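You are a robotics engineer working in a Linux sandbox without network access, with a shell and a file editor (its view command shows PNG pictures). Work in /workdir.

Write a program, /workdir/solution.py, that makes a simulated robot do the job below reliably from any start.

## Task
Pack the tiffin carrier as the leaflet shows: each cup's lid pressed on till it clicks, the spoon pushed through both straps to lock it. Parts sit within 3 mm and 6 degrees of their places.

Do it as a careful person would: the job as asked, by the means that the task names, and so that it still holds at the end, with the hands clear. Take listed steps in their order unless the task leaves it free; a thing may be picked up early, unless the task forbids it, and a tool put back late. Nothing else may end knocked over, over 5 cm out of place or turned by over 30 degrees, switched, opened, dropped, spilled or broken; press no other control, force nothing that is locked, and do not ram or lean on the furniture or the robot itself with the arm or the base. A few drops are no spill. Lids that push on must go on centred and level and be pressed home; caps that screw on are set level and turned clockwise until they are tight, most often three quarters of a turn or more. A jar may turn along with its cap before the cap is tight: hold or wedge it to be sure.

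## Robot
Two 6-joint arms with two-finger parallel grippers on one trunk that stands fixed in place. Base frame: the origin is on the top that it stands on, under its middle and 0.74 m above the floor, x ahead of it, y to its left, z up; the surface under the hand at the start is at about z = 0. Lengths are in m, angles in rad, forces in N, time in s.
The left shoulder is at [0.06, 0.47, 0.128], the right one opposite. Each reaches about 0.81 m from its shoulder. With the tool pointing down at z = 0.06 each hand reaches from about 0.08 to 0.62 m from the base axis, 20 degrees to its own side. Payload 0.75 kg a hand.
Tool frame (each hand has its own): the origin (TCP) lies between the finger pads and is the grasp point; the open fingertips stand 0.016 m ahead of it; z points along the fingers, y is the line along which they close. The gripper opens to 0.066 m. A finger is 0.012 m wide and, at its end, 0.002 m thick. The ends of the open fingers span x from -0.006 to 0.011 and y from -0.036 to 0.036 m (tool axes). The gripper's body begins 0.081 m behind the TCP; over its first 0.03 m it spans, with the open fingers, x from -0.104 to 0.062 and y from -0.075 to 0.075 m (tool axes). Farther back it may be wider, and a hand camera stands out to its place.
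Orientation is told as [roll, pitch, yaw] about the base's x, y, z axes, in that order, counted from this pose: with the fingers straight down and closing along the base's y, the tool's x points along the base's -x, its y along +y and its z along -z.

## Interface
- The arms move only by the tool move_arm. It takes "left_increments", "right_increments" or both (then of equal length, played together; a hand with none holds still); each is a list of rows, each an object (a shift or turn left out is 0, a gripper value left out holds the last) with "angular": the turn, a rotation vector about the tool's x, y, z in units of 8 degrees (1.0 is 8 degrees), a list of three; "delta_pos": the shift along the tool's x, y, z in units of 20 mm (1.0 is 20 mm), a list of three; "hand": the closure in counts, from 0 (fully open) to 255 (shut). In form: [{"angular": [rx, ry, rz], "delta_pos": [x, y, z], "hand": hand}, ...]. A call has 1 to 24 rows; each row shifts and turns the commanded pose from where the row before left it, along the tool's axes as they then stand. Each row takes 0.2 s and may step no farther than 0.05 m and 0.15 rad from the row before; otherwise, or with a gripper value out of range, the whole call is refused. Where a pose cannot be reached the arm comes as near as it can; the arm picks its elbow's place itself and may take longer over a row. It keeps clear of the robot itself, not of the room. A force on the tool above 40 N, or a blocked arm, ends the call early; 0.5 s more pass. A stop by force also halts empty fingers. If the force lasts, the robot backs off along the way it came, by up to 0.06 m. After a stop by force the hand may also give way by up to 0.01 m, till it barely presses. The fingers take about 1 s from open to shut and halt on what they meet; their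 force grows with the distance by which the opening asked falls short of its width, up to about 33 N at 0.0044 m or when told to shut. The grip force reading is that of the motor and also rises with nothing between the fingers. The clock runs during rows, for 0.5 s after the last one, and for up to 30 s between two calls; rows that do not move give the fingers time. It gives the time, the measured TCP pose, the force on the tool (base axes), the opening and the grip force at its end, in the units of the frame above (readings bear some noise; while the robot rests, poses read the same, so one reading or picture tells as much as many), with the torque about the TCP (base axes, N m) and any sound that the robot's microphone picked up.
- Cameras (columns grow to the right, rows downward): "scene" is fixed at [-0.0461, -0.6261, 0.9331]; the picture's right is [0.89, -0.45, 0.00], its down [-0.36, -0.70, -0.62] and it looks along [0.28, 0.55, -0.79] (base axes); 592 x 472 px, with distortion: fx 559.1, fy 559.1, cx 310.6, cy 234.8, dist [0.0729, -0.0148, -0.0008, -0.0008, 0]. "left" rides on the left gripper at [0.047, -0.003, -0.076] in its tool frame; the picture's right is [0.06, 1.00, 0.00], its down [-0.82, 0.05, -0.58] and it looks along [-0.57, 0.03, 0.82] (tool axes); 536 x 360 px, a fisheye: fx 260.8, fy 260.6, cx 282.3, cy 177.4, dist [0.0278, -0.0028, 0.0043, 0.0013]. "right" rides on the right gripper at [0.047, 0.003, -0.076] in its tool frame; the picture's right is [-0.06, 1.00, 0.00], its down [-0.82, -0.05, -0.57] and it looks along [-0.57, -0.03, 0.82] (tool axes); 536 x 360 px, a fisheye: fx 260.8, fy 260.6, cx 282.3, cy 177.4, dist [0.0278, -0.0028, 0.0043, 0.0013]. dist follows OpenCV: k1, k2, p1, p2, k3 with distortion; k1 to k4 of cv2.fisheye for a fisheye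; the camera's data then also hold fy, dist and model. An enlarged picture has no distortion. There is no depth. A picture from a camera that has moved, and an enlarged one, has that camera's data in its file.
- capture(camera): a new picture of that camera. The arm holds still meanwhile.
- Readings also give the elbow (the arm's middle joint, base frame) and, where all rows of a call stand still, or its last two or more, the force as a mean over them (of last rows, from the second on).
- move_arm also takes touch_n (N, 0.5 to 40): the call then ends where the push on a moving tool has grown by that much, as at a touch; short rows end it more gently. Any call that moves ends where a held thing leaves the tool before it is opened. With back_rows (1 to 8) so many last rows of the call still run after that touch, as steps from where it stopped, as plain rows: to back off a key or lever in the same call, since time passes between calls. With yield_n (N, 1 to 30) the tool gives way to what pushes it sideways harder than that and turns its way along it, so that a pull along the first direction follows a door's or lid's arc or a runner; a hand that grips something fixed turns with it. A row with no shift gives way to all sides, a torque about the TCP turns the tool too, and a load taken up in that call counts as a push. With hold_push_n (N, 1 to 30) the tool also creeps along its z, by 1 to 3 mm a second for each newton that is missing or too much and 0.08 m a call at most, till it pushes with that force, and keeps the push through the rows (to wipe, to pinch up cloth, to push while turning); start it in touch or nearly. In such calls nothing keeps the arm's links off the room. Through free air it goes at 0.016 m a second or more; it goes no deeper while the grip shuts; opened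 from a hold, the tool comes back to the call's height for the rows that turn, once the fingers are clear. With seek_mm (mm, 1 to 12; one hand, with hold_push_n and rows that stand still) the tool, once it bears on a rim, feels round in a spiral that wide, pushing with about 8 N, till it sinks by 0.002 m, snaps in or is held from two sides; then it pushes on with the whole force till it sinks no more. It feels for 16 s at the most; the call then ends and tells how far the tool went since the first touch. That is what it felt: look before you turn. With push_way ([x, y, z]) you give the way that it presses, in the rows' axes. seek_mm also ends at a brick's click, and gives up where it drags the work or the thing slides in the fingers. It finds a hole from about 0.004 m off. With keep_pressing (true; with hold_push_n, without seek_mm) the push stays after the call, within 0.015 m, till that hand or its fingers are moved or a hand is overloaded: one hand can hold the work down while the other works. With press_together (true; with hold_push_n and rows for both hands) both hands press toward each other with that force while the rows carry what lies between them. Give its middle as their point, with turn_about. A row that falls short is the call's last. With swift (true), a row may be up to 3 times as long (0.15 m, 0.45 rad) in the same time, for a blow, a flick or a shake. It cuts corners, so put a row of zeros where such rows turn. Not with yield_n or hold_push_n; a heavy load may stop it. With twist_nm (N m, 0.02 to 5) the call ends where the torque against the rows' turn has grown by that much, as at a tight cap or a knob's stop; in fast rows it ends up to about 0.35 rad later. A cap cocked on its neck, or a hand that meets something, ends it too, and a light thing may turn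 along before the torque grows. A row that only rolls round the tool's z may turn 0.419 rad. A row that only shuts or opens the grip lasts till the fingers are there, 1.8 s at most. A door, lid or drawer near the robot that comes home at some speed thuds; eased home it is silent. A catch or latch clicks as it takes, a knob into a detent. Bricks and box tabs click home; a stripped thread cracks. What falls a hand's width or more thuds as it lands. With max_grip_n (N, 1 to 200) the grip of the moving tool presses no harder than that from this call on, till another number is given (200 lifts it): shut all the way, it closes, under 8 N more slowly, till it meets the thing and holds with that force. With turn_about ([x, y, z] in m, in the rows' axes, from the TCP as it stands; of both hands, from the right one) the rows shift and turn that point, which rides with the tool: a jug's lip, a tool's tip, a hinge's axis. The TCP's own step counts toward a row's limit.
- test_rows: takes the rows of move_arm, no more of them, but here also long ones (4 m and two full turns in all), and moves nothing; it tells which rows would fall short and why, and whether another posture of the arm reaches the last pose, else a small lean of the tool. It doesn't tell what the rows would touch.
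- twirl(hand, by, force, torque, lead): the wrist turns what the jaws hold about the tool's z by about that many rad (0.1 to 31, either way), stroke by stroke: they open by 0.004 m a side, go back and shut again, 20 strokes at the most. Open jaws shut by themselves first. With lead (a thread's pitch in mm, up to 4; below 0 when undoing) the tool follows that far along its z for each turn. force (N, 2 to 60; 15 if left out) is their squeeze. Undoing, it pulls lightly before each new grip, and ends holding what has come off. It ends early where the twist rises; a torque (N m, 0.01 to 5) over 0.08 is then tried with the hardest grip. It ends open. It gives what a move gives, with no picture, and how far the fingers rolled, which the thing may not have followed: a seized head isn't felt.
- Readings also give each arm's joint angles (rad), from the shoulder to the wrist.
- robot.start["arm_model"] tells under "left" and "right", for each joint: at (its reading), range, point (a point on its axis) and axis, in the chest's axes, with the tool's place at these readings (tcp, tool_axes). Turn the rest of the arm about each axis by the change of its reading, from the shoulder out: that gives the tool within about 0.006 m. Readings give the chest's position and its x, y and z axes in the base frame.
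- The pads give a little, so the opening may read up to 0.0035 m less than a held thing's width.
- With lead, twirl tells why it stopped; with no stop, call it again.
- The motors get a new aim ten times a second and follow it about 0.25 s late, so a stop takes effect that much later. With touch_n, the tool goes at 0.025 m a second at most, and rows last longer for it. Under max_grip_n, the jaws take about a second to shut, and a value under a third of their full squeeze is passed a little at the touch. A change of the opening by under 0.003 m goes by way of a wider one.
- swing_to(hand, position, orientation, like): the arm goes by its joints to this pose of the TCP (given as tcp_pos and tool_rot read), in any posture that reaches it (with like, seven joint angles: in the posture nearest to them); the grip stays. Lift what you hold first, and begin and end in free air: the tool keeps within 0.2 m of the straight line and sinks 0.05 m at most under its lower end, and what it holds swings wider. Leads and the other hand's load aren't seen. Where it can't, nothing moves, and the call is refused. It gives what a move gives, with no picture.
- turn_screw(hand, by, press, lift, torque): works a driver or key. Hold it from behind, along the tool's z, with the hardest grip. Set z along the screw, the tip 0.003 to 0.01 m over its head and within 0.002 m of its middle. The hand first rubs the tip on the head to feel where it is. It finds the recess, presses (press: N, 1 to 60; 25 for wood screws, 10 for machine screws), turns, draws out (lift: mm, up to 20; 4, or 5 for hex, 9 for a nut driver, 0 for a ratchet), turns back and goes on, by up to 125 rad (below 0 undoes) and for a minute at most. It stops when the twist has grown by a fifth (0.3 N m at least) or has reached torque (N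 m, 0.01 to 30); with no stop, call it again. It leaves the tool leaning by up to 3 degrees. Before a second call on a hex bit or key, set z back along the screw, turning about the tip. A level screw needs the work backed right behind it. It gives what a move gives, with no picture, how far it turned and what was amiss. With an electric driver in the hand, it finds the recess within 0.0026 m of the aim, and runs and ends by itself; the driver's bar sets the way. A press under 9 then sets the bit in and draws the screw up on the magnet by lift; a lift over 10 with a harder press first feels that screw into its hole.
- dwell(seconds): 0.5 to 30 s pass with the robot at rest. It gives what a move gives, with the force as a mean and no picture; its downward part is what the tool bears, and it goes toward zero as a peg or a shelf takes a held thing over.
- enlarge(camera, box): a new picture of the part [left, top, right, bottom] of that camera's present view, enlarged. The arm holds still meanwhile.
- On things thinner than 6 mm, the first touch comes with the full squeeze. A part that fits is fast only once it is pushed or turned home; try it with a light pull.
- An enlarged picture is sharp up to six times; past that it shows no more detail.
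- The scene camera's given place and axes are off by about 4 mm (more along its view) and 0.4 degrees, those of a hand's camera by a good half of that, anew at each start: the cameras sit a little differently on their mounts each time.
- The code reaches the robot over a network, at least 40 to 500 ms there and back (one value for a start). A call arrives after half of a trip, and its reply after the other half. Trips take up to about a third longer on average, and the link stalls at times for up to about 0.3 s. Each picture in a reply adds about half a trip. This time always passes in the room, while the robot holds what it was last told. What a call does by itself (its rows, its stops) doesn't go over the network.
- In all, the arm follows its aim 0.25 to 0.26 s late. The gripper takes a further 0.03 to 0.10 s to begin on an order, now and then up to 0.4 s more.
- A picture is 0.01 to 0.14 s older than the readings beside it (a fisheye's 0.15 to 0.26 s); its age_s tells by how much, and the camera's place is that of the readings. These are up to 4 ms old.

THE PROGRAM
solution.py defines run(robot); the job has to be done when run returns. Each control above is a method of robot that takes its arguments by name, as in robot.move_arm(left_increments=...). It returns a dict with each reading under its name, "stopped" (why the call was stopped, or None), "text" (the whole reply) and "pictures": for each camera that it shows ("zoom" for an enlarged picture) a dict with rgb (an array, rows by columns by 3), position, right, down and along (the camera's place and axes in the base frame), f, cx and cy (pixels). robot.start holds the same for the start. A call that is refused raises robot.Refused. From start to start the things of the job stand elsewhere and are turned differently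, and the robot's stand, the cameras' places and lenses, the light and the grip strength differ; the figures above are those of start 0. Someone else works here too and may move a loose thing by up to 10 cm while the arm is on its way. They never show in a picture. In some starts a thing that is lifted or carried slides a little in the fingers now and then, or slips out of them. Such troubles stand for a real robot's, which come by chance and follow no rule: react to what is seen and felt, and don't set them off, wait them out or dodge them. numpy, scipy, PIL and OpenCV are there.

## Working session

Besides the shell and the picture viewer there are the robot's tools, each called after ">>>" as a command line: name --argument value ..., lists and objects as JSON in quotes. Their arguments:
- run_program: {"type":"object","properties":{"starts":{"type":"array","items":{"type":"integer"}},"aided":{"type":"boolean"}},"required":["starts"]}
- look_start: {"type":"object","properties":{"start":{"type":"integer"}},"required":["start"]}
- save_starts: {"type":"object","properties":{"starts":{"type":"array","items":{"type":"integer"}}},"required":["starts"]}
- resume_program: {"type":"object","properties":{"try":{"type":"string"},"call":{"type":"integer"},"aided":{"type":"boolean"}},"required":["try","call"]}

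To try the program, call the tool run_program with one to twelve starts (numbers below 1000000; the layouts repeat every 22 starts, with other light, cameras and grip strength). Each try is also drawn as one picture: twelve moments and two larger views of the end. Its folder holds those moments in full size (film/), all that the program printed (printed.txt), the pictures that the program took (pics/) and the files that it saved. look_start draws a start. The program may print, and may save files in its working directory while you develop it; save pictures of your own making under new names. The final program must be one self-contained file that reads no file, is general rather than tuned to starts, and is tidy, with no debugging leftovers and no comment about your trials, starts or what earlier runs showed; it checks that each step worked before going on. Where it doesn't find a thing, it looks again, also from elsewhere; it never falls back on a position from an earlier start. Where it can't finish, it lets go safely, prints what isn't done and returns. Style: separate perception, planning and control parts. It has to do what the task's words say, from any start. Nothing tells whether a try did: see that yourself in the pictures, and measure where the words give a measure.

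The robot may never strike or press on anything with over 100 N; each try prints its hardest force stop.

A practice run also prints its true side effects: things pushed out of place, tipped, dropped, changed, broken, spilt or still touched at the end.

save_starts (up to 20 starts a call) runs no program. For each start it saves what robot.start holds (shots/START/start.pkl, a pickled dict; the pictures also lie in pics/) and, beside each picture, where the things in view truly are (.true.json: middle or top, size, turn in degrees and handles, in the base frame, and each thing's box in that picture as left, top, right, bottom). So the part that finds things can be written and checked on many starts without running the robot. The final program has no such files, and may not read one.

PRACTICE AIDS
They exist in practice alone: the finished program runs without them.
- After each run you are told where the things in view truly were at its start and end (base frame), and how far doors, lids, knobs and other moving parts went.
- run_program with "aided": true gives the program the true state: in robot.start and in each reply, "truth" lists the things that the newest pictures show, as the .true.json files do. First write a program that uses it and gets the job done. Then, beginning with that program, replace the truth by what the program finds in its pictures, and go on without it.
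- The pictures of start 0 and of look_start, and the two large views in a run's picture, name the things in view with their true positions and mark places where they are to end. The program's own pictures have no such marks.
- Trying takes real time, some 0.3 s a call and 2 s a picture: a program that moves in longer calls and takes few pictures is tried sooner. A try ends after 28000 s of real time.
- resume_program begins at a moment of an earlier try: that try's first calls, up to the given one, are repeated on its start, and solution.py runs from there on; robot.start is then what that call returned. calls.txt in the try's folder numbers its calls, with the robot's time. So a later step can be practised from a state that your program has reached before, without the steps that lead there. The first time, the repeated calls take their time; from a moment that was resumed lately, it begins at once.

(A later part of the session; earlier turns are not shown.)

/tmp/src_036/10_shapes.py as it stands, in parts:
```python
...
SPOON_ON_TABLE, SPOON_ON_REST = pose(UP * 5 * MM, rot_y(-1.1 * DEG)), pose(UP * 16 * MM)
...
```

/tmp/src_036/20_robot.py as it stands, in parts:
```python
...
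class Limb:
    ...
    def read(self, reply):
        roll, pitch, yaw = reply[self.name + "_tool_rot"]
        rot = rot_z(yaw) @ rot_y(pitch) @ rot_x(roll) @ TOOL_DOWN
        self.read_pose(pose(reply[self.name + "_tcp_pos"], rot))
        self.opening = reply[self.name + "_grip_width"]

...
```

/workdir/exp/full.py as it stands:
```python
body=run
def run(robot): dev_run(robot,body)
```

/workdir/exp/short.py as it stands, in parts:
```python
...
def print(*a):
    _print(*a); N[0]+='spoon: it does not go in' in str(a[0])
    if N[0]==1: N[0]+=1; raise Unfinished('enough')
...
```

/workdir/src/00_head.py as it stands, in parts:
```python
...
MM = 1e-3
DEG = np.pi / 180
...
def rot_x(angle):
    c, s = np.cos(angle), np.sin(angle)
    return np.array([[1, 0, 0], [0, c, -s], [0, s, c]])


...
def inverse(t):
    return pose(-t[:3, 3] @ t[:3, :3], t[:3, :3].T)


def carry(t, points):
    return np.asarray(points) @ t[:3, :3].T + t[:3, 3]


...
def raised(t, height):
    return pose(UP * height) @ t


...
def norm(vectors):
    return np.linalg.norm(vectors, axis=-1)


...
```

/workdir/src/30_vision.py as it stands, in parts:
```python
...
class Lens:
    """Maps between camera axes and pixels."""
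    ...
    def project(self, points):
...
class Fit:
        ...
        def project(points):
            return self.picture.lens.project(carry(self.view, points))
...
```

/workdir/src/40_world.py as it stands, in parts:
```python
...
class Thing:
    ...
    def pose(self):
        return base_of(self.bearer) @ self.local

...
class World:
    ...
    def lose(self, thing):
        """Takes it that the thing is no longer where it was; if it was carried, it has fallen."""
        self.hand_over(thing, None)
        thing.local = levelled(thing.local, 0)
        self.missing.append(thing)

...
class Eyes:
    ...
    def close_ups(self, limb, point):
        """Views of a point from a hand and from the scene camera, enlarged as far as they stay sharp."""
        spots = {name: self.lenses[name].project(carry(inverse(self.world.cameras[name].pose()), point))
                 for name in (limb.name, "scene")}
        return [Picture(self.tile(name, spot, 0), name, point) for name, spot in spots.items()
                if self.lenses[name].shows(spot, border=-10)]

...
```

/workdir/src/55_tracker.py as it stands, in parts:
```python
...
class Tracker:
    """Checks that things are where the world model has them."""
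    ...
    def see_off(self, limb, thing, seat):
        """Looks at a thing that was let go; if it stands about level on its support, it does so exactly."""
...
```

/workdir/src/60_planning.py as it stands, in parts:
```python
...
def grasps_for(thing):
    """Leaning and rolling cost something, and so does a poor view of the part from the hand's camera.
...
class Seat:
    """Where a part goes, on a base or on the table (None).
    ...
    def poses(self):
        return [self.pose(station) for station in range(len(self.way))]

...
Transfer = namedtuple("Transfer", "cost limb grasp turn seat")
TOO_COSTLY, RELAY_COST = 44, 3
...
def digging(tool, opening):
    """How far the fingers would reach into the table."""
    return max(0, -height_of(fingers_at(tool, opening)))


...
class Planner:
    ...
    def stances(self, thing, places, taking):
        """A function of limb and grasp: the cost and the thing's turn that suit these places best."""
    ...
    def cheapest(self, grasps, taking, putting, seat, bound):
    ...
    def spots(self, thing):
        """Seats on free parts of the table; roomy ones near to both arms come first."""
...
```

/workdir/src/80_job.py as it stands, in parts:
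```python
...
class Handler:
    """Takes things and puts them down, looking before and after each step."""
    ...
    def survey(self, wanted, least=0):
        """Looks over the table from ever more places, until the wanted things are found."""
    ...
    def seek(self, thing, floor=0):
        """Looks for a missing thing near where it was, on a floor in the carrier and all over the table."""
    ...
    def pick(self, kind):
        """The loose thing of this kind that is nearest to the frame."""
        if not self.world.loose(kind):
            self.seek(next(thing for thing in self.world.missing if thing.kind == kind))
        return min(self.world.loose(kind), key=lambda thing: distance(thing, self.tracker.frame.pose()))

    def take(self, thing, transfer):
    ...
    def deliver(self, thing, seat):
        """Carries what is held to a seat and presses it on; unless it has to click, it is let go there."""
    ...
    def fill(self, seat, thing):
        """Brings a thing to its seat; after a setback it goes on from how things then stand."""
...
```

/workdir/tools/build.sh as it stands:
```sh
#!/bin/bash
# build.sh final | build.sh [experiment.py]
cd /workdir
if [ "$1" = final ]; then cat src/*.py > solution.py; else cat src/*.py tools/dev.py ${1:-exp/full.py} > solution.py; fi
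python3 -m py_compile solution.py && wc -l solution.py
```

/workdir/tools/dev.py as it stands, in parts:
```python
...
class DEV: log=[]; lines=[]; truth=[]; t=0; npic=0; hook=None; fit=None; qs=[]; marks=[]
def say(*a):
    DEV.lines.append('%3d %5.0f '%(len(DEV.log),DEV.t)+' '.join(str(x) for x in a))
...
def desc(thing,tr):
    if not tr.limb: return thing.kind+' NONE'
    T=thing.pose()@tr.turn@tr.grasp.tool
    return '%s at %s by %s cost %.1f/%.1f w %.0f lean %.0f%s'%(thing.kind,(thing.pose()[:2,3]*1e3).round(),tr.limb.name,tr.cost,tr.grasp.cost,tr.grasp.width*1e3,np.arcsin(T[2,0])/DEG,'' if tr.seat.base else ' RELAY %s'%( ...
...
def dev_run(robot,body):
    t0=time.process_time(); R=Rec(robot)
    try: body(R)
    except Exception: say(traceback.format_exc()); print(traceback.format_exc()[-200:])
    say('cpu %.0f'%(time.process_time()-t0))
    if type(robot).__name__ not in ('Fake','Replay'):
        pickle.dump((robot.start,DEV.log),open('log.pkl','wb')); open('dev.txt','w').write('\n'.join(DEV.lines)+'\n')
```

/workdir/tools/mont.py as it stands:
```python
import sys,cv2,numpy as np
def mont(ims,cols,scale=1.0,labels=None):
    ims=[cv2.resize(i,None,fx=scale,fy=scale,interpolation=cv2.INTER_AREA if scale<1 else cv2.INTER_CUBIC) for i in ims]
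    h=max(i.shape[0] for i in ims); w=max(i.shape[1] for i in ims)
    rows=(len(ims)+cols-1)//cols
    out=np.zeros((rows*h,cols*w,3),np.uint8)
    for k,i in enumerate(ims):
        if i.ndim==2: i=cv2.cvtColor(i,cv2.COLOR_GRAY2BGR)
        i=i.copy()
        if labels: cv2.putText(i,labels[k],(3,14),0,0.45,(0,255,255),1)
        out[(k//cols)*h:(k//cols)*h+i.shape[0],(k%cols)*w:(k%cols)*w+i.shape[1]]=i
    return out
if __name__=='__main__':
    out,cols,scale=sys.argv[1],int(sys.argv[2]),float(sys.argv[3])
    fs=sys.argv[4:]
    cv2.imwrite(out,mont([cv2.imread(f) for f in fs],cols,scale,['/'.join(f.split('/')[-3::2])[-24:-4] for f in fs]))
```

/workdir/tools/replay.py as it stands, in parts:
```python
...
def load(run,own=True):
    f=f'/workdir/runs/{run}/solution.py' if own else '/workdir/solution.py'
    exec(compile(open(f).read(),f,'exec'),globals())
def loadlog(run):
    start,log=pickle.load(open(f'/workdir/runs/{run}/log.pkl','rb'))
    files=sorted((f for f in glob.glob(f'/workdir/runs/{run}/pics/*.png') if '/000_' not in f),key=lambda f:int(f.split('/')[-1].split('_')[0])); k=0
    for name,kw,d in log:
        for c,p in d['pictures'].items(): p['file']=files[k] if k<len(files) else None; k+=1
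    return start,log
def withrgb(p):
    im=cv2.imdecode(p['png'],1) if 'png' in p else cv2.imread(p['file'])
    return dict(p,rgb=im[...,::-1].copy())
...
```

```bash
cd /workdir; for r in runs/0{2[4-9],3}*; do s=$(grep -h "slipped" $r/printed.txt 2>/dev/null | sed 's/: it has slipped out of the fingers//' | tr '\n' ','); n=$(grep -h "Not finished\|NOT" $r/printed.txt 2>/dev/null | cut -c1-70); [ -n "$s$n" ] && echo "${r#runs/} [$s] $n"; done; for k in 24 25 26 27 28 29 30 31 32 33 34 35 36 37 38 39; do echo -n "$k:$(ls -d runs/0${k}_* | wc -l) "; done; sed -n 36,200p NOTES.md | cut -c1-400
```

```text
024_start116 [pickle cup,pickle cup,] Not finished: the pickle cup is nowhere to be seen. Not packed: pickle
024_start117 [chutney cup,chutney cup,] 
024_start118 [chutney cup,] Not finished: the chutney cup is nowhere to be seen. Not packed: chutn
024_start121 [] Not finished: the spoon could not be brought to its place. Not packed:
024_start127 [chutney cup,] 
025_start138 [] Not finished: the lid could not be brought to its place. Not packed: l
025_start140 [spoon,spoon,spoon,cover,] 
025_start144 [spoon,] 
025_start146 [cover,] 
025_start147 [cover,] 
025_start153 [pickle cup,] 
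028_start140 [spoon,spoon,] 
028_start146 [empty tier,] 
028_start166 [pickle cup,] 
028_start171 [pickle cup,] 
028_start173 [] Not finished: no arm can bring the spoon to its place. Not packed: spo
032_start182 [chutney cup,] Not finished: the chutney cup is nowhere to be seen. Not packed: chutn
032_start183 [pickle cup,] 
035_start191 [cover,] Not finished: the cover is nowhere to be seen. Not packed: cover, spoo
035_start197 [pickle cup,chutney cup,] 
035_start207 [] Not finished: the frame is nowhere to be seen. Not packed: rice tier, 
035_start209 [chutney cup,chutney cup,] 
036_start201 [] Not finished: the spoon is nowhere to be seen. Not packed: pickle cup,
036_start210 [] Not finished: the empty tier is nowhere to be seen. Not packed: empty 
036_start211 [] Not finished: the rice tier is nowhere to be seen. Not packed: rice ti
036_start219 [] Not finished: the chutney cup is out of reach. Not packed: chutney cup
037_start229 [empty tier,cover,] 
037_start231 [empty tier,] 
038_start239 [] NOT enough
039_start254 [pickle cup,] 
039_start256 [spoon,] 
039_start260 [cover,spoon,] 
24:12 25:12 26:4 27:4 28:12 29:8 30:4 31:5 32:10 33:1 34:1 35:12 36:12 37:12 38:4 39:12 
```

```bash
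cd /workdir; export OMP_NUM_THREADS=1 OPENBLAS_NUM_THREADS=1; rm -rf /tmp/src_039; cp -r src /tmp/src_039; python3 - <<'E'
import sys; sys.path.insert(0,'tools'); from sub import sub
sub('60','''def tier_seat(frame, level):''','''class Flip(Seat):
    """Slanted fingers set the spoon on edge; let go at the opposite slant, it falls onto its other face."""

    LEEWAY = 10 * MM

    def __init__(self, spot, slant):
        super().__init__(None, raised(spot.pose(), 10 * MM), dict.fromkeys((0, 45), (4, 4)), forces=())
        self.way = [place @ pose(rot=rot_x(-2 * slant)) for place in self.way]


def tier_seat(frame, level):''')
sub('60','''    def turn_for(self, thing, grasp, seat):''','''    def flip(self, spoon, place):
        """The best way to take the spoon from this place and turn it over onto a free spot."""
        taking, options = self.stances(spoon, [place], True), [Transfer(TOO_COSTLY, None, None, None, None)]
        slants = {grasp: np.arctan(grasp.tool[2, 1] / grasp.tool[1, 1]) for grasp in grasps_for(spoon)}
        for spot, steepest in itertools.product(self.spots(spoon)[:30], (min(slants.values()), max(slants.values()))):
            seat, grasps = Flip(spot, steepest), [g for g in slants if abs(slants[g] - steepest) < DEG]
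            options.append(self.cheapest(grasps, taking, self.stances(spoon, seat.poses(), False), seat, TOO_COSTLY))
        return min(options, key=lambda option: round(option.cost))

    def turn_for(self, thing, grasp, seat):''')
sub('80','''        self.tracker.see_off(self.limb, thing, seat)
''','''        if isinstance(seat, Flip):
            self.world.lose(thing)
        else:
            self.tracker.see_off(self.limb, thing, seat)
''')
E
cat > exp/flip.py <<'E'
def body(robot):
    h=Handler(robot); w=h.world
    _rec=Tracker.recognise
    def rec(s,picture,thing):
        _rec(s,picture,thing)
        n=len(DEV.log); h.eyes.close_ups(h.limb,carry(thing.pose(),[0.096,0,0]))
        t=[t for t in DEV.truth if 'spoon' in t['name']]
        say('BOWL',n,t and (t[0]['centre'],t[0]['tilt']),thing.pose()[:3,3]*1e3)
        DEV.marks.append((n,len(DEV.log),thing.pose(),{k:c.pose() for k,c in w.cameras.items()},h.limb.name,t))
    Tracker.recognise=rec
    try:
        h.survey(list(w.missing),least=2); sp=h.pick("spoon")
        rest=Seat(None,w.clutter[0][1]@SPOON_ON_REST,dict.fromkeys((0,8,45),(3,4)),play=(8,4))
        for k in range(2):
            f=h.planner.flip(sp,sp.pose()); say('FLIP',desc(sp,f)); print(desc(sp,f))
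            if not f.limb: break
            h.take(sp,f); h.deliver(sp,f.seat); h.seek(sp)
            h.fill(rest,sp)
            print([(t['centre'],t['tilt']) for t in DEV.truth if 'spoon' in t['name']])
    except (Setback,Unfinished) as e: print('NOT',e)
    finally: pickle.dump(DEV.marks,open('marks.pkl','wb'))
def run(robot): dev_run(robot,body)
E
bash tools/build.sh exp/flip.py; cat tools/fake.py | head -50
```

```text
2522 solution.py
# a kinematic stand-in for the robot: tests the planning and catches plain bugs before a real try
import sys,pickle,json,numpy as np
exec(compile(open(__import__('os').environ.get('SOL','/workdir/solution.py')).read(),'solution.py','exec'))
from scipy.spatial.transform import Rotation as Rot
from multiprocessing import Pool
class Fake:
    class Refused(Exception): pass
    def __init__(s,n):
        s.d=pickle.load(open(f'/tmp/world{n}.pkl','rb')); s.start=s.d['start']; s.start.pop('truth',0)
        s.truth=pickle.load(open(f'/tmp/sv{n}.pkl','rb'))['truth']
        s.T={h:Limb(h,s.start).pose() for h in HANDS}; s.w={h:0.066 for h in HANDS}; s.t=0
    def rep(s):
        r=dict(s.start,pictures={},stopped=None,text='time',time=s.t)
        for h in HANDS:
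            r[h+'_tcp_pos']=s.T[h][:3,3].tolist(); r[h+'_tool_rot']=Rot.from_matrix(s.T[h][:3,:3]@TOOL_DOWN).as_euler('xyz').tolist(); r[h+'_grip_width']=s.w[h]
            q=Limb(h,r).joints; r[h+'_joint angles']=[q[0],q[1],0,*q[2:]]
        return r
    def swing_to(s,**k): s.T[k['hand']]=pose(k['position'],Rot.from_euler('xyz',k['orientation']).as_matrix()@TOOL_DOWN); return s.rep()
    def move_arm(s,**k):
        json.dumps(k); s.t+=1
        for h in HANDS:
            rows=k.get(h+'_increments',[]); assert len(rows)<=24
            for r in rows:
                d=np.array(r.get('delta_pos',[0,0,0]))*.02; a=np.array(r.get('angular',[0,0,0]))*8*DEG; assert norm(d)<=.05 and norm(a)<=.15
                s.T[h]=s.T[h]@pose(d,rot_of(a)); s.t+=.2
                if 'hand' in r: s.w[h]=.066*(1-r['hand']/255) or G['H'].grasp.width
        return s.rep()
G={}
Arm.command=lambda s,j,w,push=None: j
_press=Arm.press
def press(s,*a): _press(s,*a); s.clicked=True
Arm.press=press
Eyes.hand_picture=Eyes.scene_picture=Eyes.calibrate=Eyes.overview=lambda *a,**k: None
Eyes.measure=lambda *a,**k: True
class Search:
    def __init__(s,*a): pass
    def __getattr__(s,n): return lambda *a: []
def stock(s,picture):
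    w=s.world
    for m in list(w.missing) if w.things and 'end' in G else []:
        if m in w.things: w.find(m,G['end'],spread(1,.1,.05,1))
    if w.things: return
    for k,T in G['R'].d['things']:
        if k=='spoon': T[2,3]=.0162
        w.find(next(m for m in w.missing if m.kind==k),T,spread(1,.1,.05,1))
    for m in list(w.missing):
        for t in G['R'].truth:
            T=pose(t['centre'][:2]+[0],rot_z(t['yaw']*DEG))
            if KIND.get(t['name'],t['name'])==m.kind and m in w.missing and all(distance(x,T)>.04 for x in w.things): w.find(m,T,spread(1,.1,.05,1)); say('added',m.kind,T[:2,3]*1e3)
    say('== frame',(s.frame.pose()[:2,3]*1e3).round(),round(yaw_of(s.frame.pose())/DEG))
```

>>> run_program --starts '[256,22,51,77]' --aided true

```text
start 256: the program ran to its end; ended at 1302 s after 1218 calls; force stops 0; side effects: tf spoon is still touched; picture: runs/040_start256/film.png
truly, at the start (base frame, m): tiffin frame middle [0.374, 0.233, 0.102], turned -93.0 degrees; rice tier middle [0.177, 0.313, 0.031], turned 172.0 degrees; empty tier middle [0.412, 0.424, 0.031], turned -87.0 degrees; pickle cup middle [0.153, -0.002, 0.016], turned -128.0 degrees; pickle cup middle [0.41, 0.108, 0.016], turned -163.0 degrees; pickle cup middle [0.09, 0.151, 0.016], turned 51.0 degrees; empty tier middle [0.491, 0.688, 0.031], turned 29.0 degrees; chutney cup middle [0.239, 0.201, 0.016], turned 127.0 degrees; chutney cup middle [0.317, -0.003, 0.016], turned -91.0 degrees; chutney cup middle [0.278, 0.102, 0.016], turned 136.0 degrees; tiffin cover middle [0.204, 0.638, 0.025], turned 102.0 degrees; locking spoon middle [0.572, -0.052, 0.013], turned -57.0 degrees; cup lid middle [0.245, -0.084, 0.01], turned -90.0 degrees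; cup lid middle [0.053, -0.09, 0.01], turned 15.0 degrees; cup lid middle [0.435, -0.024, 0.01], turned -26.0 degrees; cup lid middle [0.149, -0.154, 0.01], turned -60.0 degrees
truly, at the end (base frame, m): tiffin frame middle [0.374, 0.233, 0.102], turned -93.0 degrees; rice tier middle [0.177, 0.313, 0.031], turned 172.0 degrees; empty tier middle [0.412, 0.424, 0.031], turned -87.0 degrees; pickle cup middle [0.153, -0.002, 0.016], turned -128.0 degrees; pickle cup middle [0.41, 0.108, 0.016], turned -163.0 degrees; pickle cup middle [0.09, 0.151, 0.016], turned 51.0 degrees; empty tier middle [0.491, 0.688, 0.031], turned 29.0 degrees; chutney cup middle [0.239, 0.201, 0.016], turned 127.0 degrees; chutney cup middle [0.317, -0.003, 0.016], turned -91.0 degrees; chutney cup middle [0.278, 0.102, 0.016], turned 136.0 degrees; tiffin cover middle [0.204, 0.638, 0.025], turned 102.0 degrees; locking spoon middle [0.105, 0.088, 0.053], turned 0.0 degrees; cup lid middle [0.245, -0.084, 0.01], turned -90.0 degrees; cup lid middle [0.053, -0.09, 0.01], turned 15.0 degrees; cup lid middle [0.435, -0.024, 0.01], turned -26.0 degrees; cup lid middle [0.149, -0.154, 0.01], turned -60.0 degrees
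spoon at [570. -57.] by right cost 20.4/19.0 w 13 lean 0 RELAY [ 300. -240.]
spoon: it does not go in
spoon: it does not go in
spoon: it does not go in
spoon: it does not go in
spoon: it does not go in
spoon: it does not go in
spoon: it does not go in
spoon: it does not go in
spoon: it does not go in
spoon: it does not go in
spoon: it does not go in
spoon: it does not go in
spoon: it does not go in
spoon: it does not go in
spoon: it does not go in
spoon: it does not go in
spoon: it does not go in
NOT the spoon could not be brought to its place

start 22: the program ran to its end; ended at 272 s after 265 calls; force stops 0; side effects: none; picture: runs/040_start22/film.png
truly, at the start (base frame, m): tiffin frame middle [0.367, 0.162, 0.102], turned -167.0 degrees; rice tier middle [0.141, 0.313, 0.031], turned -17.0 degrees; empty tier middle [0.326, 0.339, 0.031], turned -1.0 degrees; pickle cup middle [0.153, 0.007, 0.016], turned 91.0 degrees; pickle cup middle [0.082, -0.138, 0.016], turned -6.0 degrees; pickle cup middle [0.146, 0.118, 0.016], turned 99.0 degrees; empty tier middle [0.541, 0.535, 0.031], turned -83.0 degrees; chutney cup middle [0.437, 0.024, 0.016], turned -26.0 degrees; chutney cup middle [0.344, -0.158, 0.016], turned 4.0 degrees; chutney cup middle [0.408, -0.066, 0.016], turned -105.0 degrees; tiffin cover middle [0.317, 0.519, 0.025], turned -70.0 degrees; locking spoon middle [0.5, -0.152, 0.013], turned -90.0 degrees; cup lid middle [0.101, -0.257, 0.01], turned -63.0 degrees; cup lid middle [0.19, -0.112, 0.01], turned 3.0 degrees; cup lid middle [0.6, -0.248, 0.01], turned 70.0 degrees; cup lid middle [0.238, 0.009, 0.01], turned -177.0 degrees
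truly, at the end (base frame, m): tiffin frame middle [0.367, 0.162, 0.102], turned -167.0 degrees; rice tier middle [0.141, 0.313, 0.031], turned -17.0 degrees; empty tier middle [0.326, 0.339, 0.031], turned -1.0 degrees; pickle cup middle [0.153, 0.007, 0.016], turned 91.0 degrees; pickle cup middle [0.082, -0.138, 0.016], turned -6.0 degrees; pickle cup middle [0.146, 0.118, 0.016], turned 99.0 degrees; empty tier middle [0.541, 0.535, 0.031], turned -83.0 degrees; chutney cup middle [0.437, 0.024, 0.016], turned -26.0 degrees; chutney cup middle [0.344, -0.158, 0.016], turned 4.0 degrees; chutney cup middle [0.408, -0.066, 0.016], turned -105.0 degrees; tiffin cover middle [0.317, 0.519, 0.025], turned -70.0 degrees; locking spoon middle [0.502, -0.147, 0.013], turned -90.0 degrees; cup lid middle [0.101, -0.257, 0.01], turned -63.0 degrees; cup lid middle [0.19, -0.112, 0.01], turned 3.0 degrees; cup lid middle [0.6, -0.248, 0.01], turned 70.0 degrees; cup lid middle [0.238, 0.009, 0.01], turned -177.0 degrees
spoon at [ 500. -163.] by right cost 20.5/19.0 w 13 lean -0 RELAY [ 260. -160.]
[([0.5, -0.148, 0.017], 180)]
spoon at [ 499. -159.] by right cost 20.2/19.0 w 13 lean 0 RELAY [300.  40.]
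[([0.502, -0.147, 0.013], 0)]

start 51: the program ran to its end; ended at 291 s after 173 calls; force stops 0; side effects: none; picture: runs/040_start51/film.png
truly, at the start (base frame, m): tiffin frame middle [0.381, 0.107, 0.102], turned -112.0 degrees; rice tier middle [0.104, 0.302, 0.031], turned 168.0 degrees; empty tier middle [0.369, 0.338, 0.031], turned -72.0 degrees; pickle cup middle [0.199, 0.156, 0.016], turned 38.0 degrees; pickle cup middle [0.166, 0.064, 0.016], turned 95.0 degrees; pickle cup middle [0.542, 0.073, 0.016], turned 135.0 degrees; empty tier middle [0.538, 0.558, 0.031], turned -92.0 degrees; chutney cup middle [0.303, -0.158, 0.016], turned -92.0 degrees; chutney cup middle [0.089, -0.033, 0.016], turned 6.0 degrees; chutney cup middle [0.604, -0.23, 0.016], turned 118.0 degrees; tiffin cover middle [0.269, 0.555, 0.025], turned 155.0 degrees; locking spoon middle [0.521, -0.132, 0.013], turned -94.0 degrees; cup lid middle [0.191, -0.195, 0.01], turned -2.0 degrees; cup lid middle [0.401, -0.201, 0.01], turned -92.0 degrees; cup lid middle [0.444, -0.043, 0.01], turned 177.0 degrees; cup lid middle [0.376, -0.287, 0.01], turned -29.0 degrees
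truly, at the end (base frame, m): tiffin frame middle [0.381, 0.107, 0.102], turned -112.0 degrees; rice tier middle [0.104, 0.302, 0.031], turned 168.0 degrees; empty tier middle [0.369, 0.338, 0.031], turned -72.0 degrees; pickle cup middle [0.199, 0.156, 0.016], turned 38.0 degrees; pickle cup middle [0.166, 0.064, 0.016], turned 95.0 degrees; pickle cup middle [0.542, 0.073, 0.016], turned 135.0 degrees; empty tier middle [0.538, 0.558, 0.031], turned -92.0 degrees; chutney cup middle [0.303, -0.158, 0.016], turned -92.0 degrees; chutney cup middle [0.089, -0.033, 0.016], turned 6.0 degrees; chutney cup middle [0.604, -0.23, 0.016], turned 118.0 degrees; tiffin cover middle [0.269, 0.555, 0.025], turned 155.0 degrees; locking spoon middle [0.527, -0.128, 0.013], turned -95.0 degrees; cup lid middle [0.191, -0.195, 0.01], turned -2.0 degrees; cup lid middle [0.401, -0.201, 0.01], turned -92.0 degrees; cup lid middle [0.444, -0.043, 0.01], turned 177.0 degrees; cup lid middle [0.376, -0.287, 0.01], turned -29.0 degrees
spoon at [ 528. -129.] by right cost 20.3/19.0 w 13 lean -0 RELAY [140.  -0.]
[([0.525, -0.13, 0.017], 180)]
spoon at [ 530. -126.] by right cost 19.7/19.0 w 13 lean -0 RELAY [140.  -0.]
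[([0.527, -0.128, 0.013], 0)]

start 77: the program ran to its end; ended at 299 s after 239 calls; force stops 1, the hardest at 40 N; side effects: none; picture: runs/040_start77/film.png
truly, at the start (base frame, m): tiffin frame middle [0.429, 0.28, 0.102], turned 20.0 degrees; rice tier middle [0.258, 0.454, 0.031], turned 177.0 degrees; empty tier middle [0.431, 0.513, 0.031], turned -99.0 degrees; pickle cup middle [0.263, 0.308, 0.016], turned -65.0 degrees; pickle cup middle [0.242, 0.159, 0.016], turned -145.0 degrees; pickle cup middle [0.692, 0.025, 0.016], turned -35.0 degrees; empty tier middle [0.508, 0.746, 0.031], turned -145.0 degrees; chutney cup middle [0.248, 0.058, 0.016], turned -91.0 degrees; chutney cup middle [0.181, 0.304, 0.016], turned 95.0 degrees; chutney cup middle [0.103, 0.031, 0.016], turned -153.0 degrees; tiffin cover middle [0.317, 0.72, 0.025], turned 81.0 degrees; locking spoon middle [0.505, 0.0, 0.013], turned -92.0 degrees; cup lid middle [0.237, -0.025, 0.01], turned 180.0 degrees; cup lid middle [0.169, -0.108, 0.01], turned -60.0 degrees; cup lid middle [0.357, 0.101, 0.01], turned 79.0 degrees; cup lid middle [0.365, 0.015, 0.01], turned -9.0 degrees
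truly, at the end (base frame, m): tiffin frame middle [0.429, 0.28, 0.102], turned 20.0 degrees; rice tier middle [0.258, 0.454, 0.031], turned 177.0 degrees; empty tier middle [0.431, 0.513, 0.031], turned -99.0 degrees; pickle cup middle [0.263, 0.308, 0.016], turned -65.0 degrees; pickle cup middle [0.242, 0.159, 0.016], turned -145.0 degrees; pickle cup middle [0.692, 0.025, 0.016], turned -35.0 degrees; empty tier middle [0.508, 0.746, 0.031], turned -145.0 degrees; chutney cup middle [0.247, 0.059, 0.016], turned -90.0 degrees; chutney cup middle [0.181, 0.304, 0.016], turned 95.0 degrees; chutney cup middle [0.103, 0.031, 0.016], turned -153.0 degrees; tiffin cover middle [0.317, 0.72, 0.025], turned 81.0 degrees; locking spoon middle [0.324, -0.048, 0.003], turned -66.0 degrees; cup lid middle [0.237, -0.025, 0.01], turned 180.0 degrees; cup lid middle [0.169, -0.108, 0.01], turned -60.0 degrees; cup lid middle [0.357, 0.101, 0.01], turned 79.0 degrees; cup lid middle [0.365, 0.015, 0.01], turned -9.0 degrees
spoon at [510.   5.] by right cost 20.4/19.0 w 13 lean 0 RELAY [340. -80.]
spoon: the fingers missed it
spoon: the arm stopped in row 3 (right hand): the held thing left the tool; the commanded pose is now the measured one
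spoon: it has slipped out of the fingers
spoon: the arm stopped in row 5 (right hand): the held thing left the tool; the commanded pose is now the measured one
spoon: it has slipped out of the fingers
spoon: the arm stopped in row 1 (right hand): the force on the tool passed its limit at 40 N (the readings are from after the stop); the commanded pose is now the measured one
spoon: the fingers missed it
spoon: it has been moved
spoon: the fingers missed it
spoon: the fingers missed it
spoon: the fingers missed it
spoon: the arm stopped in row 4 (right hand): the held thing left the tool; the commanded pose is now the measured one
spoon: it has slipped out of the fingers
NOT the spoon could not be brought to its place
```

```bash
cd /workdir; cp /tmp/sol_039.py solution.py; grep -n "==\|SETBACK\|FLIP\|grip" runs/040_start256/dev.txt | head -30 | cut -c1-170; n=$(grep -n "does not go in" runs/040_start256/dev.txt | head -1 | cut -d: -f1); sed -n "$((n-62)),$((n-20))p" runs/040_start256/dev.txt | cut -c1-175
```

```text
22: 65    89   grip 5.0 -> 5.5 0.0
26: 69    95   grip 5.0 -> 5.5 0.0
41:111   131 FLIP spoon at [570. -57.] by right cost 20.4/19.0 w 13 lean 0 RELAY [ 300. -240.]
44:117   151   grip 66.0 -> 65.8 0.1
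55:128   160   grip 0.0 -> 1.6 20.0
68:146   186   grip 28.0 -> 28.6 0.1
74:148   188 == plan spoon at [ 300. -241.] by right cost 29.0/0.0 w 13 lean 1 RELAY [ 500. -200.] cpu 17
76:151   211   grip 66.0 -> 66.0 0.0
87:161   220   grip 0.0 -> 10.1 20.6
152:227   286 ** SETBACK it does not go in
154:229   290   grip 0.0 -> 10.1 19.4
219:294   354 ** SETBACK it does not go in
220:295   354   grip 0.0 -> 10.1 20.4
275:350   410 ** SETBACK it does not go in
276:351   411   grip 0.0 -> 9.9 20.5
335:411   466 ** SETBACK it does not go in
337:413   469   grip 0.0 -> 9.9 20.3
398:474   524 ** SETBACK it does not go in
400:476   527   grip 0.0 -> 9.9 19.6
469:545   591 ** SETBACK it does not go in
471:547   594   grip 0.0 -> 9.9 20.2
535:612   656 ** SETBACK it does not go in
536:613   657   grip 0.0 -> 9.9 19.7
609:686   736 ** SETBACK it does not go in
610:687   737   grip 0.0 -> 9.9 19.5
674:751   806 ** SETBACK it does not go in
675:752   806   grip 0.0 -> 9.6 19.7
731:808   865 ** SETBACK it does not go in
732:809   866   grip 0.0 -> 9.6 19.8
789:866   927 ** SETBACK it does not go in
166   230   mv r [ 446 -229  100] miss [-0.8  1.2 -0.3] dq [ 2.2  1.  -0.5  2.3  0.7 -1.2] F [1.7, 1.1, -0.7]
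168   230    see spoon True n 286 180 q r86/r87/s89/s92 sur 0 2 [ 0.1  0.7 -0.7] [0.7 0.5 0.2] err [-3.4 -6.  -3.9] yaw 0.3 tilt 1.6/179
168   230   AT spoon True [ 0.3 -1.4 93.7] [-1.  -0.1  0.3]  tip [-357.5 -244.3   96.8]
169   233   mv r [ 446 -231   50] miss [-1.2  0.  -0.6] dq [ 1.8 -1.5  4.6 -1.  -2.1 -2.9] F [-2.3, -1.0, -2.6]
171   233    see spoon True n 286 178 q r92/r92/s95/s95 sur 0 0 [-0.   0.2 -0.1] [0. 0. 0.] err [-2.1 -5.6 -3.1] yaw 0.3 tilt 1.2/178
171   233   AT spoon True [ 0.7 -0.4 44.5] [-0.  -0.1  0.3]  tip [-359.  -243.6   47.6]
172   236   mv r [ 448 -229   17] miss [1.8 2.2 2.9] dq [ 1.8 -1.3 -8.6  0.3  2.5 -1.9] F [10.3, 7.4, 7.1]
174   236    see spoon True n 286 171 q r90/r91/s71/s71 sur 0 1 [-0.   0.   0.1] [0.2 0.1 0. ] err [-1.9 -6.1 -3.3] yaw 0.2 tilt 0.8/179
174   236   AT spoon True [-2.6 -0.6 11.4] [-0.3  0.4  0.2]  tip [-357.7 -245.9   15.4]
175   238   mv r [ 448 -230   17] miss [1.2 1.5 3. ] dq [ 0.6 -4.  -4.3  1.5  0.8 -2.7] F [-3.1, -1.6, 1.2]
176   240   mv r [ 447 -230   17] miss [1.  1.1 2.9] dq [-0.3 -3.8 -4.3  2.9  2.5 -3.5] F [-4.4, -3.3, 0.4]
177   242   mv r [ 448 -230   17] miss [ 2.   1.3 11. ] dq [  0.9 -22.5  -2.3  -1.9   5.6   2.2] F [9.1, 5.3, 4.8]
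179   242    see spoon True n 286 112 q r86/r87/s93/s94 sur 0 3 [-0.  -0.1  0.1] [0.5 0.3 0. ] err [-2.6 -6.2 -3.1] yaw -0.0 tilt 0.6/179
179   242   AT spoon True [-2.3  0.5 12.6] [-0.6  1.2 -0. ]  tip [-359.1 -246.5   18.2]
180   244   mv r [ 449 -229   17] miss [2.1 1.5 3. ] dq [ -0.6  -0.7 -10.5   2.1   5.6  -0.4] F [5.9, 5.8, 4.7]
182   244    see spoon True n 286 169 q r88/r88/s70/s72 sur 0 2 [-0.   0.1 -0.1] [0.  0.1 0.1] err [-2.3 -6.2 -3.1] yaw -0.1 tilt 0.9/179
182   244   AT spoon True [-2.6  0.7 11.5] [-0.2  0.2 -0.1]  tip [-359.2 -246.8   15.1]
183   246   mv r [ 448 -229   17] miss [ 2.2  1.5 11.1] dq [  0.7 -23.3  -1.5  -1.5   3.1   0.6] F [-7.5, -3.0, 6.2]
185   246    see spoon True n 286 112 q r88/r88/s69/s91 sur 0 15 [ 0.8  0.1 -0. ] [ 1.7  1.3 -0. ] err [-1.6 -5.8 -3.1] yaw 0.0 tilt 2.1/179
185   246   AT spoon True [-3.3  0.8 12.5] [-2.1  0.9  0. ]  tip [-358.8 -247.4   17.5]
186   248   mv r [ 448 -229   18] miss [2.7 2.  4. ] dq [  0.2  -7.9  -1.2  -0.7 -10.    3.4] F [8.1, 6.7, 4.3]
188   248    see spoon True n 285 111 q r85/r81/s76/s91 sur 0 5 [0.2 0.2 0.2] [0.5 0.2 0.2] err [-0.7 -5.3 -2.5] yaw 0.1 tilt 0.6/177
188   248   AT spoon True [-3.4  0.2 13.2] [-0.6  1.1  0.1]  tip [-358.  -247.2   18.5]
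189   251   mv r [ 446 -232   50] miss [ 0.  -1.3 -1.1] dq [-2.3  1.8  0.9  0.2  1.1 -4.7] F [-4.2, -3.6, -2.0]
191   251    see spoon True n 287 171 q r86/r86/s90/s95 sur 0 6 [-0.4 -0.   0. ] [ 0.1 -0.2  0. ] err [-1.5 -6.2 -2.9] yaw 0.1 tilt 1.2/176
191   251   AT spoon True [ 1.   1.3 43.7] [-0.1 -0.1  0.1]  tip [-361.1 -244.5   46.7]
192   254   mv r [ 445 -232   18] miss [-0.5 -1.   3.7] dq [-1.4 -8.7  1.   1.1  7.9 -6.9] F [4.7, 3.6, 6.0]
194   254    see spoon True n 286 169 q r85/r85/s70/s70 sur 0 2 [-0.1  0.  -0. ] [-0.4 -0.2  0. ] err [-1.4 -6.3 -2.9] yaw 0.2 tilt 1.3/176
194   254   AT spoon True [ 1.1  0.9 11.6] [ 0.4 -0.1  0.2]  tip [-360.9 -243.5   14.7]
195   256   mv r [ 448 -230   18] miss [ 2.6  1.2 11.6] dq [ -0.5 -21.9  -5.9  -0.6   9.   -5.8] F [-0.5, -0.2, 12.1]
197   256    see spoon True n 286 111 q r82/r82/s90/s91 sur 0 3 [-0.  -0.   0.1] [ 0.2  0.1 -0. ] err [-1.3 -6.2 -2.7] yaw 0.2 tilt 0.2/177
197   256   AT spoon True [-2.5  0.7 13. ] [-0.2  1.1  0.2]  tip [-358.7 -246.5   18.4]
198   259   mv r [ 448 -230   18] miss [2.1 1.  3.7] dq [ 0.1 -6.3 -2.8 -2.7 -2.8 -0.7] F [3.0, 2.4, 2.5]
200   259    see spoon True n 287 110 q r87/r87/s88/s87 sur 0 2 [-0. -0.  0.] [ 0.1  0.  -0. ] err [-1.6 -5.7 -2.1] yaw 0.0 tilt 0.6/177
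200   259   AT spoon True [-2.   0.9 12.5] [-0.2  0.6  0. ]  tip [-359.5 -246.4   16.9]
201   262   mv r [ 446 -232   50] miss [-0.1 -1.  -0.5] dq [-2.4 -0.5  2.6  1.7 -1.1 -7.3] F [-3.8, -2.4, -2.0]
203   262    see spoon True n 287 170 q r86/r86/s91/s97 sur 0 6 [-0.3  0.1 -0.3] [-0.1 -0.1  0. ] err [-1.4 -5.9 -2.5] yaw 0.2 tilt 1.3/176
203   262   AT spoon True [ 0.7  1.1 44.1] [ 0.  -0.2  0.2]  tip [-360.6 -244.5   46.8]
204   265   mv r [ 446 -231   17] miss [ 0.2 -0.1  3.6] dq [-0.1 -7.2 -1.1 -0.5  5.7 -3.1] F [4.2, 3.8, 7.7]
206   265    see spoon True n 287 170 q r85/r86/s71/s73 sur 0 1 [-0.   0.  -0.1] [-0.2 -0.   0. ] err [-1.3 -6.6 -2.9] yaw 0.1 tilt 1.1/177
206   265   AT spoon True [-0.1  0.8 11.7] [ 0.1 -0.   0.1]  tip [-360.3 -244.5   14.9]
207   267   mv r [ 448 -230   18] miss [ 2.1  1.2 11.8] dq [ -0.4 -21.5  -7.5   0.6  13.8  -5.1] F [-8.9, -4.4, 12.2]
209   267    see spoon True n 287 110 q r84/r84/s91/s91 sur 0 2 [-0.  -0.1  0.1] [ 0.1 -0.  -0.1] err [-1.3 -6.4 -3. ] yaw 0.0 tilt 0.3/177
```

```bash
cd /workdir; grep "==\|SETBACK\|FLIP\|grip 0\|BOWL\|press" runs/040_start77/dev.txt | cut -c1-150 | head -60
```

```text
 24    41 FLIP spoon at [510.   5.] by right cost 20.4/19.0 w 13 lean 0 RELAY [340. -80.]
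 32    52 BOWL 30 ([0.505, 0.0, 0.013], 0) [509.6   4.9  15.8]
 36    56 BOWL 34 ([0.505, 0.0, 0.013], 0) [509.5   4.8  16. ]
 39    60   grip 0.0 -> 1.4 32.9
 54    79 == plan spoon at [342. -77.] by right cost 3.2/1.0 w 13 lean -14 RELAY [511.   6.] cpu 0
 60    86 BOWL 58 ([0.336, -0.081, 0.003], 180) [341.7 -77.7   5.1]
 64    89 BOWL 62 ([0.336, -0.081, 0.003], 180) [342.1 -78.4   4.7]
 71    99   press [-0. -0. -2.] off [ 0.  -0.1  0.1  2.  -1.2 -2.5] F [7.0, 4.7, 15.0]
 72   100   grip 0.0 -> 0.0 23.1
 73   102 ** SETBACK the fingers missed it
 73   102 == plan spoon at [342. -78.] by right cost 5.3/2.0 w 13 lean -14 RELAY [511.   6.] cpu 0
 80   109 BOWL 78 ([0.324, -0.082, 0.003], 180) [330.5 -80.5   4.9]
 84   112 BOWL 82 ([0.324, -0.082, 0.003], 180) [330.3 -80.6   4.9]
 91   122   press [-0. -0. -2.] off [-0.   0.   0.1  0.9 -1.7  0.5] F [-4.0, -3.2, 14.9]
 92   123   grip 0.0 -> 9.3 32.4
 93   124 ** SETBACK the arm stopped in row 3 (right hand): the held thing left the tool; the commanded pose is now the measured one
 94   125   grip 0.0 -> 0.0 23.1
 95   128 ** SETBACK it has slipped out of the fingers
 97   128 == plan spoon at [325. -75.] by right cost 5.4/3.0 w 32 lean -15 RELAY [511.   6.] cpu 0
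103   134 BOWL 101 ([0.324, -0.077, 0.003], 180) [328.6 -74.6   4.4]
107   138 BOWL 105 ([0.324, -0.077, 0.003], 180) [329.1 -75.    4.4]
114   148   press [-0. -0. -2.] off [ 0.2 -0.1  0.1  3.8  1.  -0.2] F [3.9, 1.8, 21.4]
115   149   grip 0.0 -> 29.5 33.1
116   150 ** SETBACK the arm stopped in row 5 (right hand): the held thing left the tool; the commanded pose is now the measured one
117   151   grip 0.0 -> 0.0 23.7
118   153 ** SETBACK it has slipped out of the fingers
120   153 == plan spoon at [325. -76.] by right cost 5.9/3.0 w 32 lean -14 RELAY [511.   6.] cpu 0
126   160 BOWL 124 ([0.324, -0.078, 0.003], 180) [328.8 -76.1   4.4]
130   163 BOWL 128 ([0.324, -0.078, 0.003], 180) [329.1 -76.4   4.4]
137   173   press [-0. -0. -2.] off [ 0.3 -0.   0.   0.4 -0.8 -0.2] F [-5.2, -7.0, 19.2]
138   174 ** SETBACK the arm stopped in row 1 (right hand): the force on the tool passed its limit at 40 N (the readings are from after the stop); the
138   174 == plan spoon at [329. -76.] by right cost 7.9/3.9 w 32 lean -27 RELAY [511.   6.] cpu 1
145   183 BOWL 143 ([0.326, -0.074, 0.003], 180) [331.6 -74.5   4.6]
149   186 BOWL 147 ([0.326, -0.074, 0.003], 180) [332.1 -74.8   4.6]
157   198   press [-0. -0. -2.] off [-0.1 -0.1  0.1 -0.   0.  -0. ] F [-1.9, -5.2, 21.6]
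158   199   grip 0.0 -> 0.0 26.2
159   200 ** SETBACK the fingers missed it
159   200 == plan spoon at [332. -75.] by right cost 7.4/2.0 w 13 lean -14 RELAY [511.   6.] cpu 1
166   209 BOWL 164 ([0.322, -0.057, 0.003], 180) [329.9 -61.4   7. ]
166   209 ** SETBACK it has been moved
166   209 == plan spoon at [330. -61.] by right cost 4.6/2.0 w 13 lean -8 RELAY [511.   6.] cpu 0
172   213 BOWL 170 ([0.322, -0.057, 0.003], 180) [329.7 -60.9   6.5]
176   216 BOWL 174 ([0.322, -0.057, 0.003], 180) [329.3 -60.3   5.8]
181   224   grip 0.0 -> 0.0 25.9
182   225 ** SETBACK the fingers missed it
182   225 == plan spoon at [329. -60.] by right cost 5.6/3.0 w 13 lean -8 RELAY [511.   6.] cpu 0
189   232 BOWL 187 ([0.322, -0.057, 0.003], 180) [328.6 -58.1   1.1]
193   235 BOWL 191 ([0.322, -0.057, 0.003], 180) [328.4 -58.1   2.5]
196   240   grip 0.0 -> 0.0 25.7
197   241 ** SETBACK the fingers missed it
197   241 == plan spoon at [328. -58.] by right cost 6.5/4.9 w 13 lean -7 RELAY [511.   6.] cpu 2
204   250 BOWL 202 ([0.326, -0.054, 0.003], 180) [331.3 -52.4   5. ]
208   253 BOWL 206 ([0.326, -0.054, 0.003], 180) [331.  -52.6   4.9]
215   264   press [-0. -0. -2.] off [ 0.2  0.   0.   0.9 -1.7 -0.4] F [2.2, 0.8, 18.7]
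216   270   grip 0.0 -> 19.0 8.8
217   271 ** SETBACK the fingers missed it
217   271 == plan spoon at [331. -53.] by right cost 7.4/4.0 w 13 lean -14 RELAY [511.   6.] cpu 2
224   280 BOWL 222 ([0.326, -0.054, 0.003], 180) [331.2 -52.5   5.2]
228   283 BOWL 226 ([0.326, -0.054, 0.003], 180) [331.4 -52.3   5. ]
235   293   press [-0. -0. -2.] off [ 0.3 -0.1 -0.   5.8  0.9 -0.3] F [0.8, -1.3, 22.3]
```

```bash
cd /workdir; export OMP_NUM_THREADS=1 OPENBLAS_NUM_THREADS=1; python3 - <<'E'
import sys; sys.path.insert(0,'tools'); from sub import sub
sub('60','''def gap_to_base(limb, palm):''','''def off_table(tool, opening):
    """The tool's pose, raised if need be until the fingers just touch the table."""
    return raised(tool, digging(tool, opening))


def gap_to_base(limb, palm):''')
sub('80','return raised(tool, digging(tool, grasp.width)) @ pose(','return off_table(tool, grasp.width) @ pose(')
sub('80','''            return seat.pose(station) @ pose(seat.tight * shift * MM) @ inverse(thing.local)
''','''            return off_table(seat.pose(station) @ pose(seat.tight * shift * MM) @ inverse(thing.local), limb.opening)
''')
sub('80','''        arm, goal = self.arm, seat.pose() @ inverse(thing.local)
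''','''        arm, goal = self.arm, off_table(seat.pose() @ inverse(thing.local), self.limb.opening)
''')
E
cat src/*.py tools/dev.py > /tmp/devsol.py
cat > exp/b1.py <<'E'
exec(open('/workdir/tools/replay.py').read())
exec(open('/tmp/devsol.py').read())
data=[]
for run in ('040_start256','040_start22','040_start51','040_start77'):
    start,log=loadlog(run)
    for n,m,T,cams,limb,t in pickle.load(open(f'runs/{run}/marks.pkl','rb')):
        for i in range(n,m):
            cam=log[i][1]['camera']
            data.append(dict(run=run,n=i,cam=cam,pic=withrgb(log[i][2]['pictures']['zoom']),T=T,C=cams[cam],down=t[0]['tilt']>90 if t else None,z=t[0]['centre'][2] if t else None))
pickle.dump(data,open('/tmp/bowls.pkl','wb'))
ims=[];names=[];seen={}
for d in data:
    key=(d['run'],d['down'],d['cam']=='scene',round(d['z']*100))
    seen[key]=seen.get(key,0)+1
    if seen[key]>1: continue
    c=Lens(d['pic']).project(carry(inverse(d['C'])@d['T'],[[.096,0,0],[.119,0,0],[.096,.016,0]])); r=int(max(norm(c[1]-c[0]),norm(c[2]-c[0]))*1.25)
    im=cv2.getRectSubPix(d['pic']['rgb'][...,::-1].copy(),(2*r,2*r),tuple(map(float,c[0])))
    ims.append(cv2.resize(np.clip(im*min(2.5,230/np.percentile(im,98)),0,255).astype(np.uint8),(200,200),interpolation=cv2.INTER_AREA)); names.append('%s %s %s r%d'%(d['run'][9:],d['cam'][0],'DOWN' if d['down'] else 'up',r))
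print(len(data),len(ims)); cv2.imwrite('/tmp/a.png',mont(ims,8,1,names))
E
python3 exp/b1.py
```

```text
94 24
```

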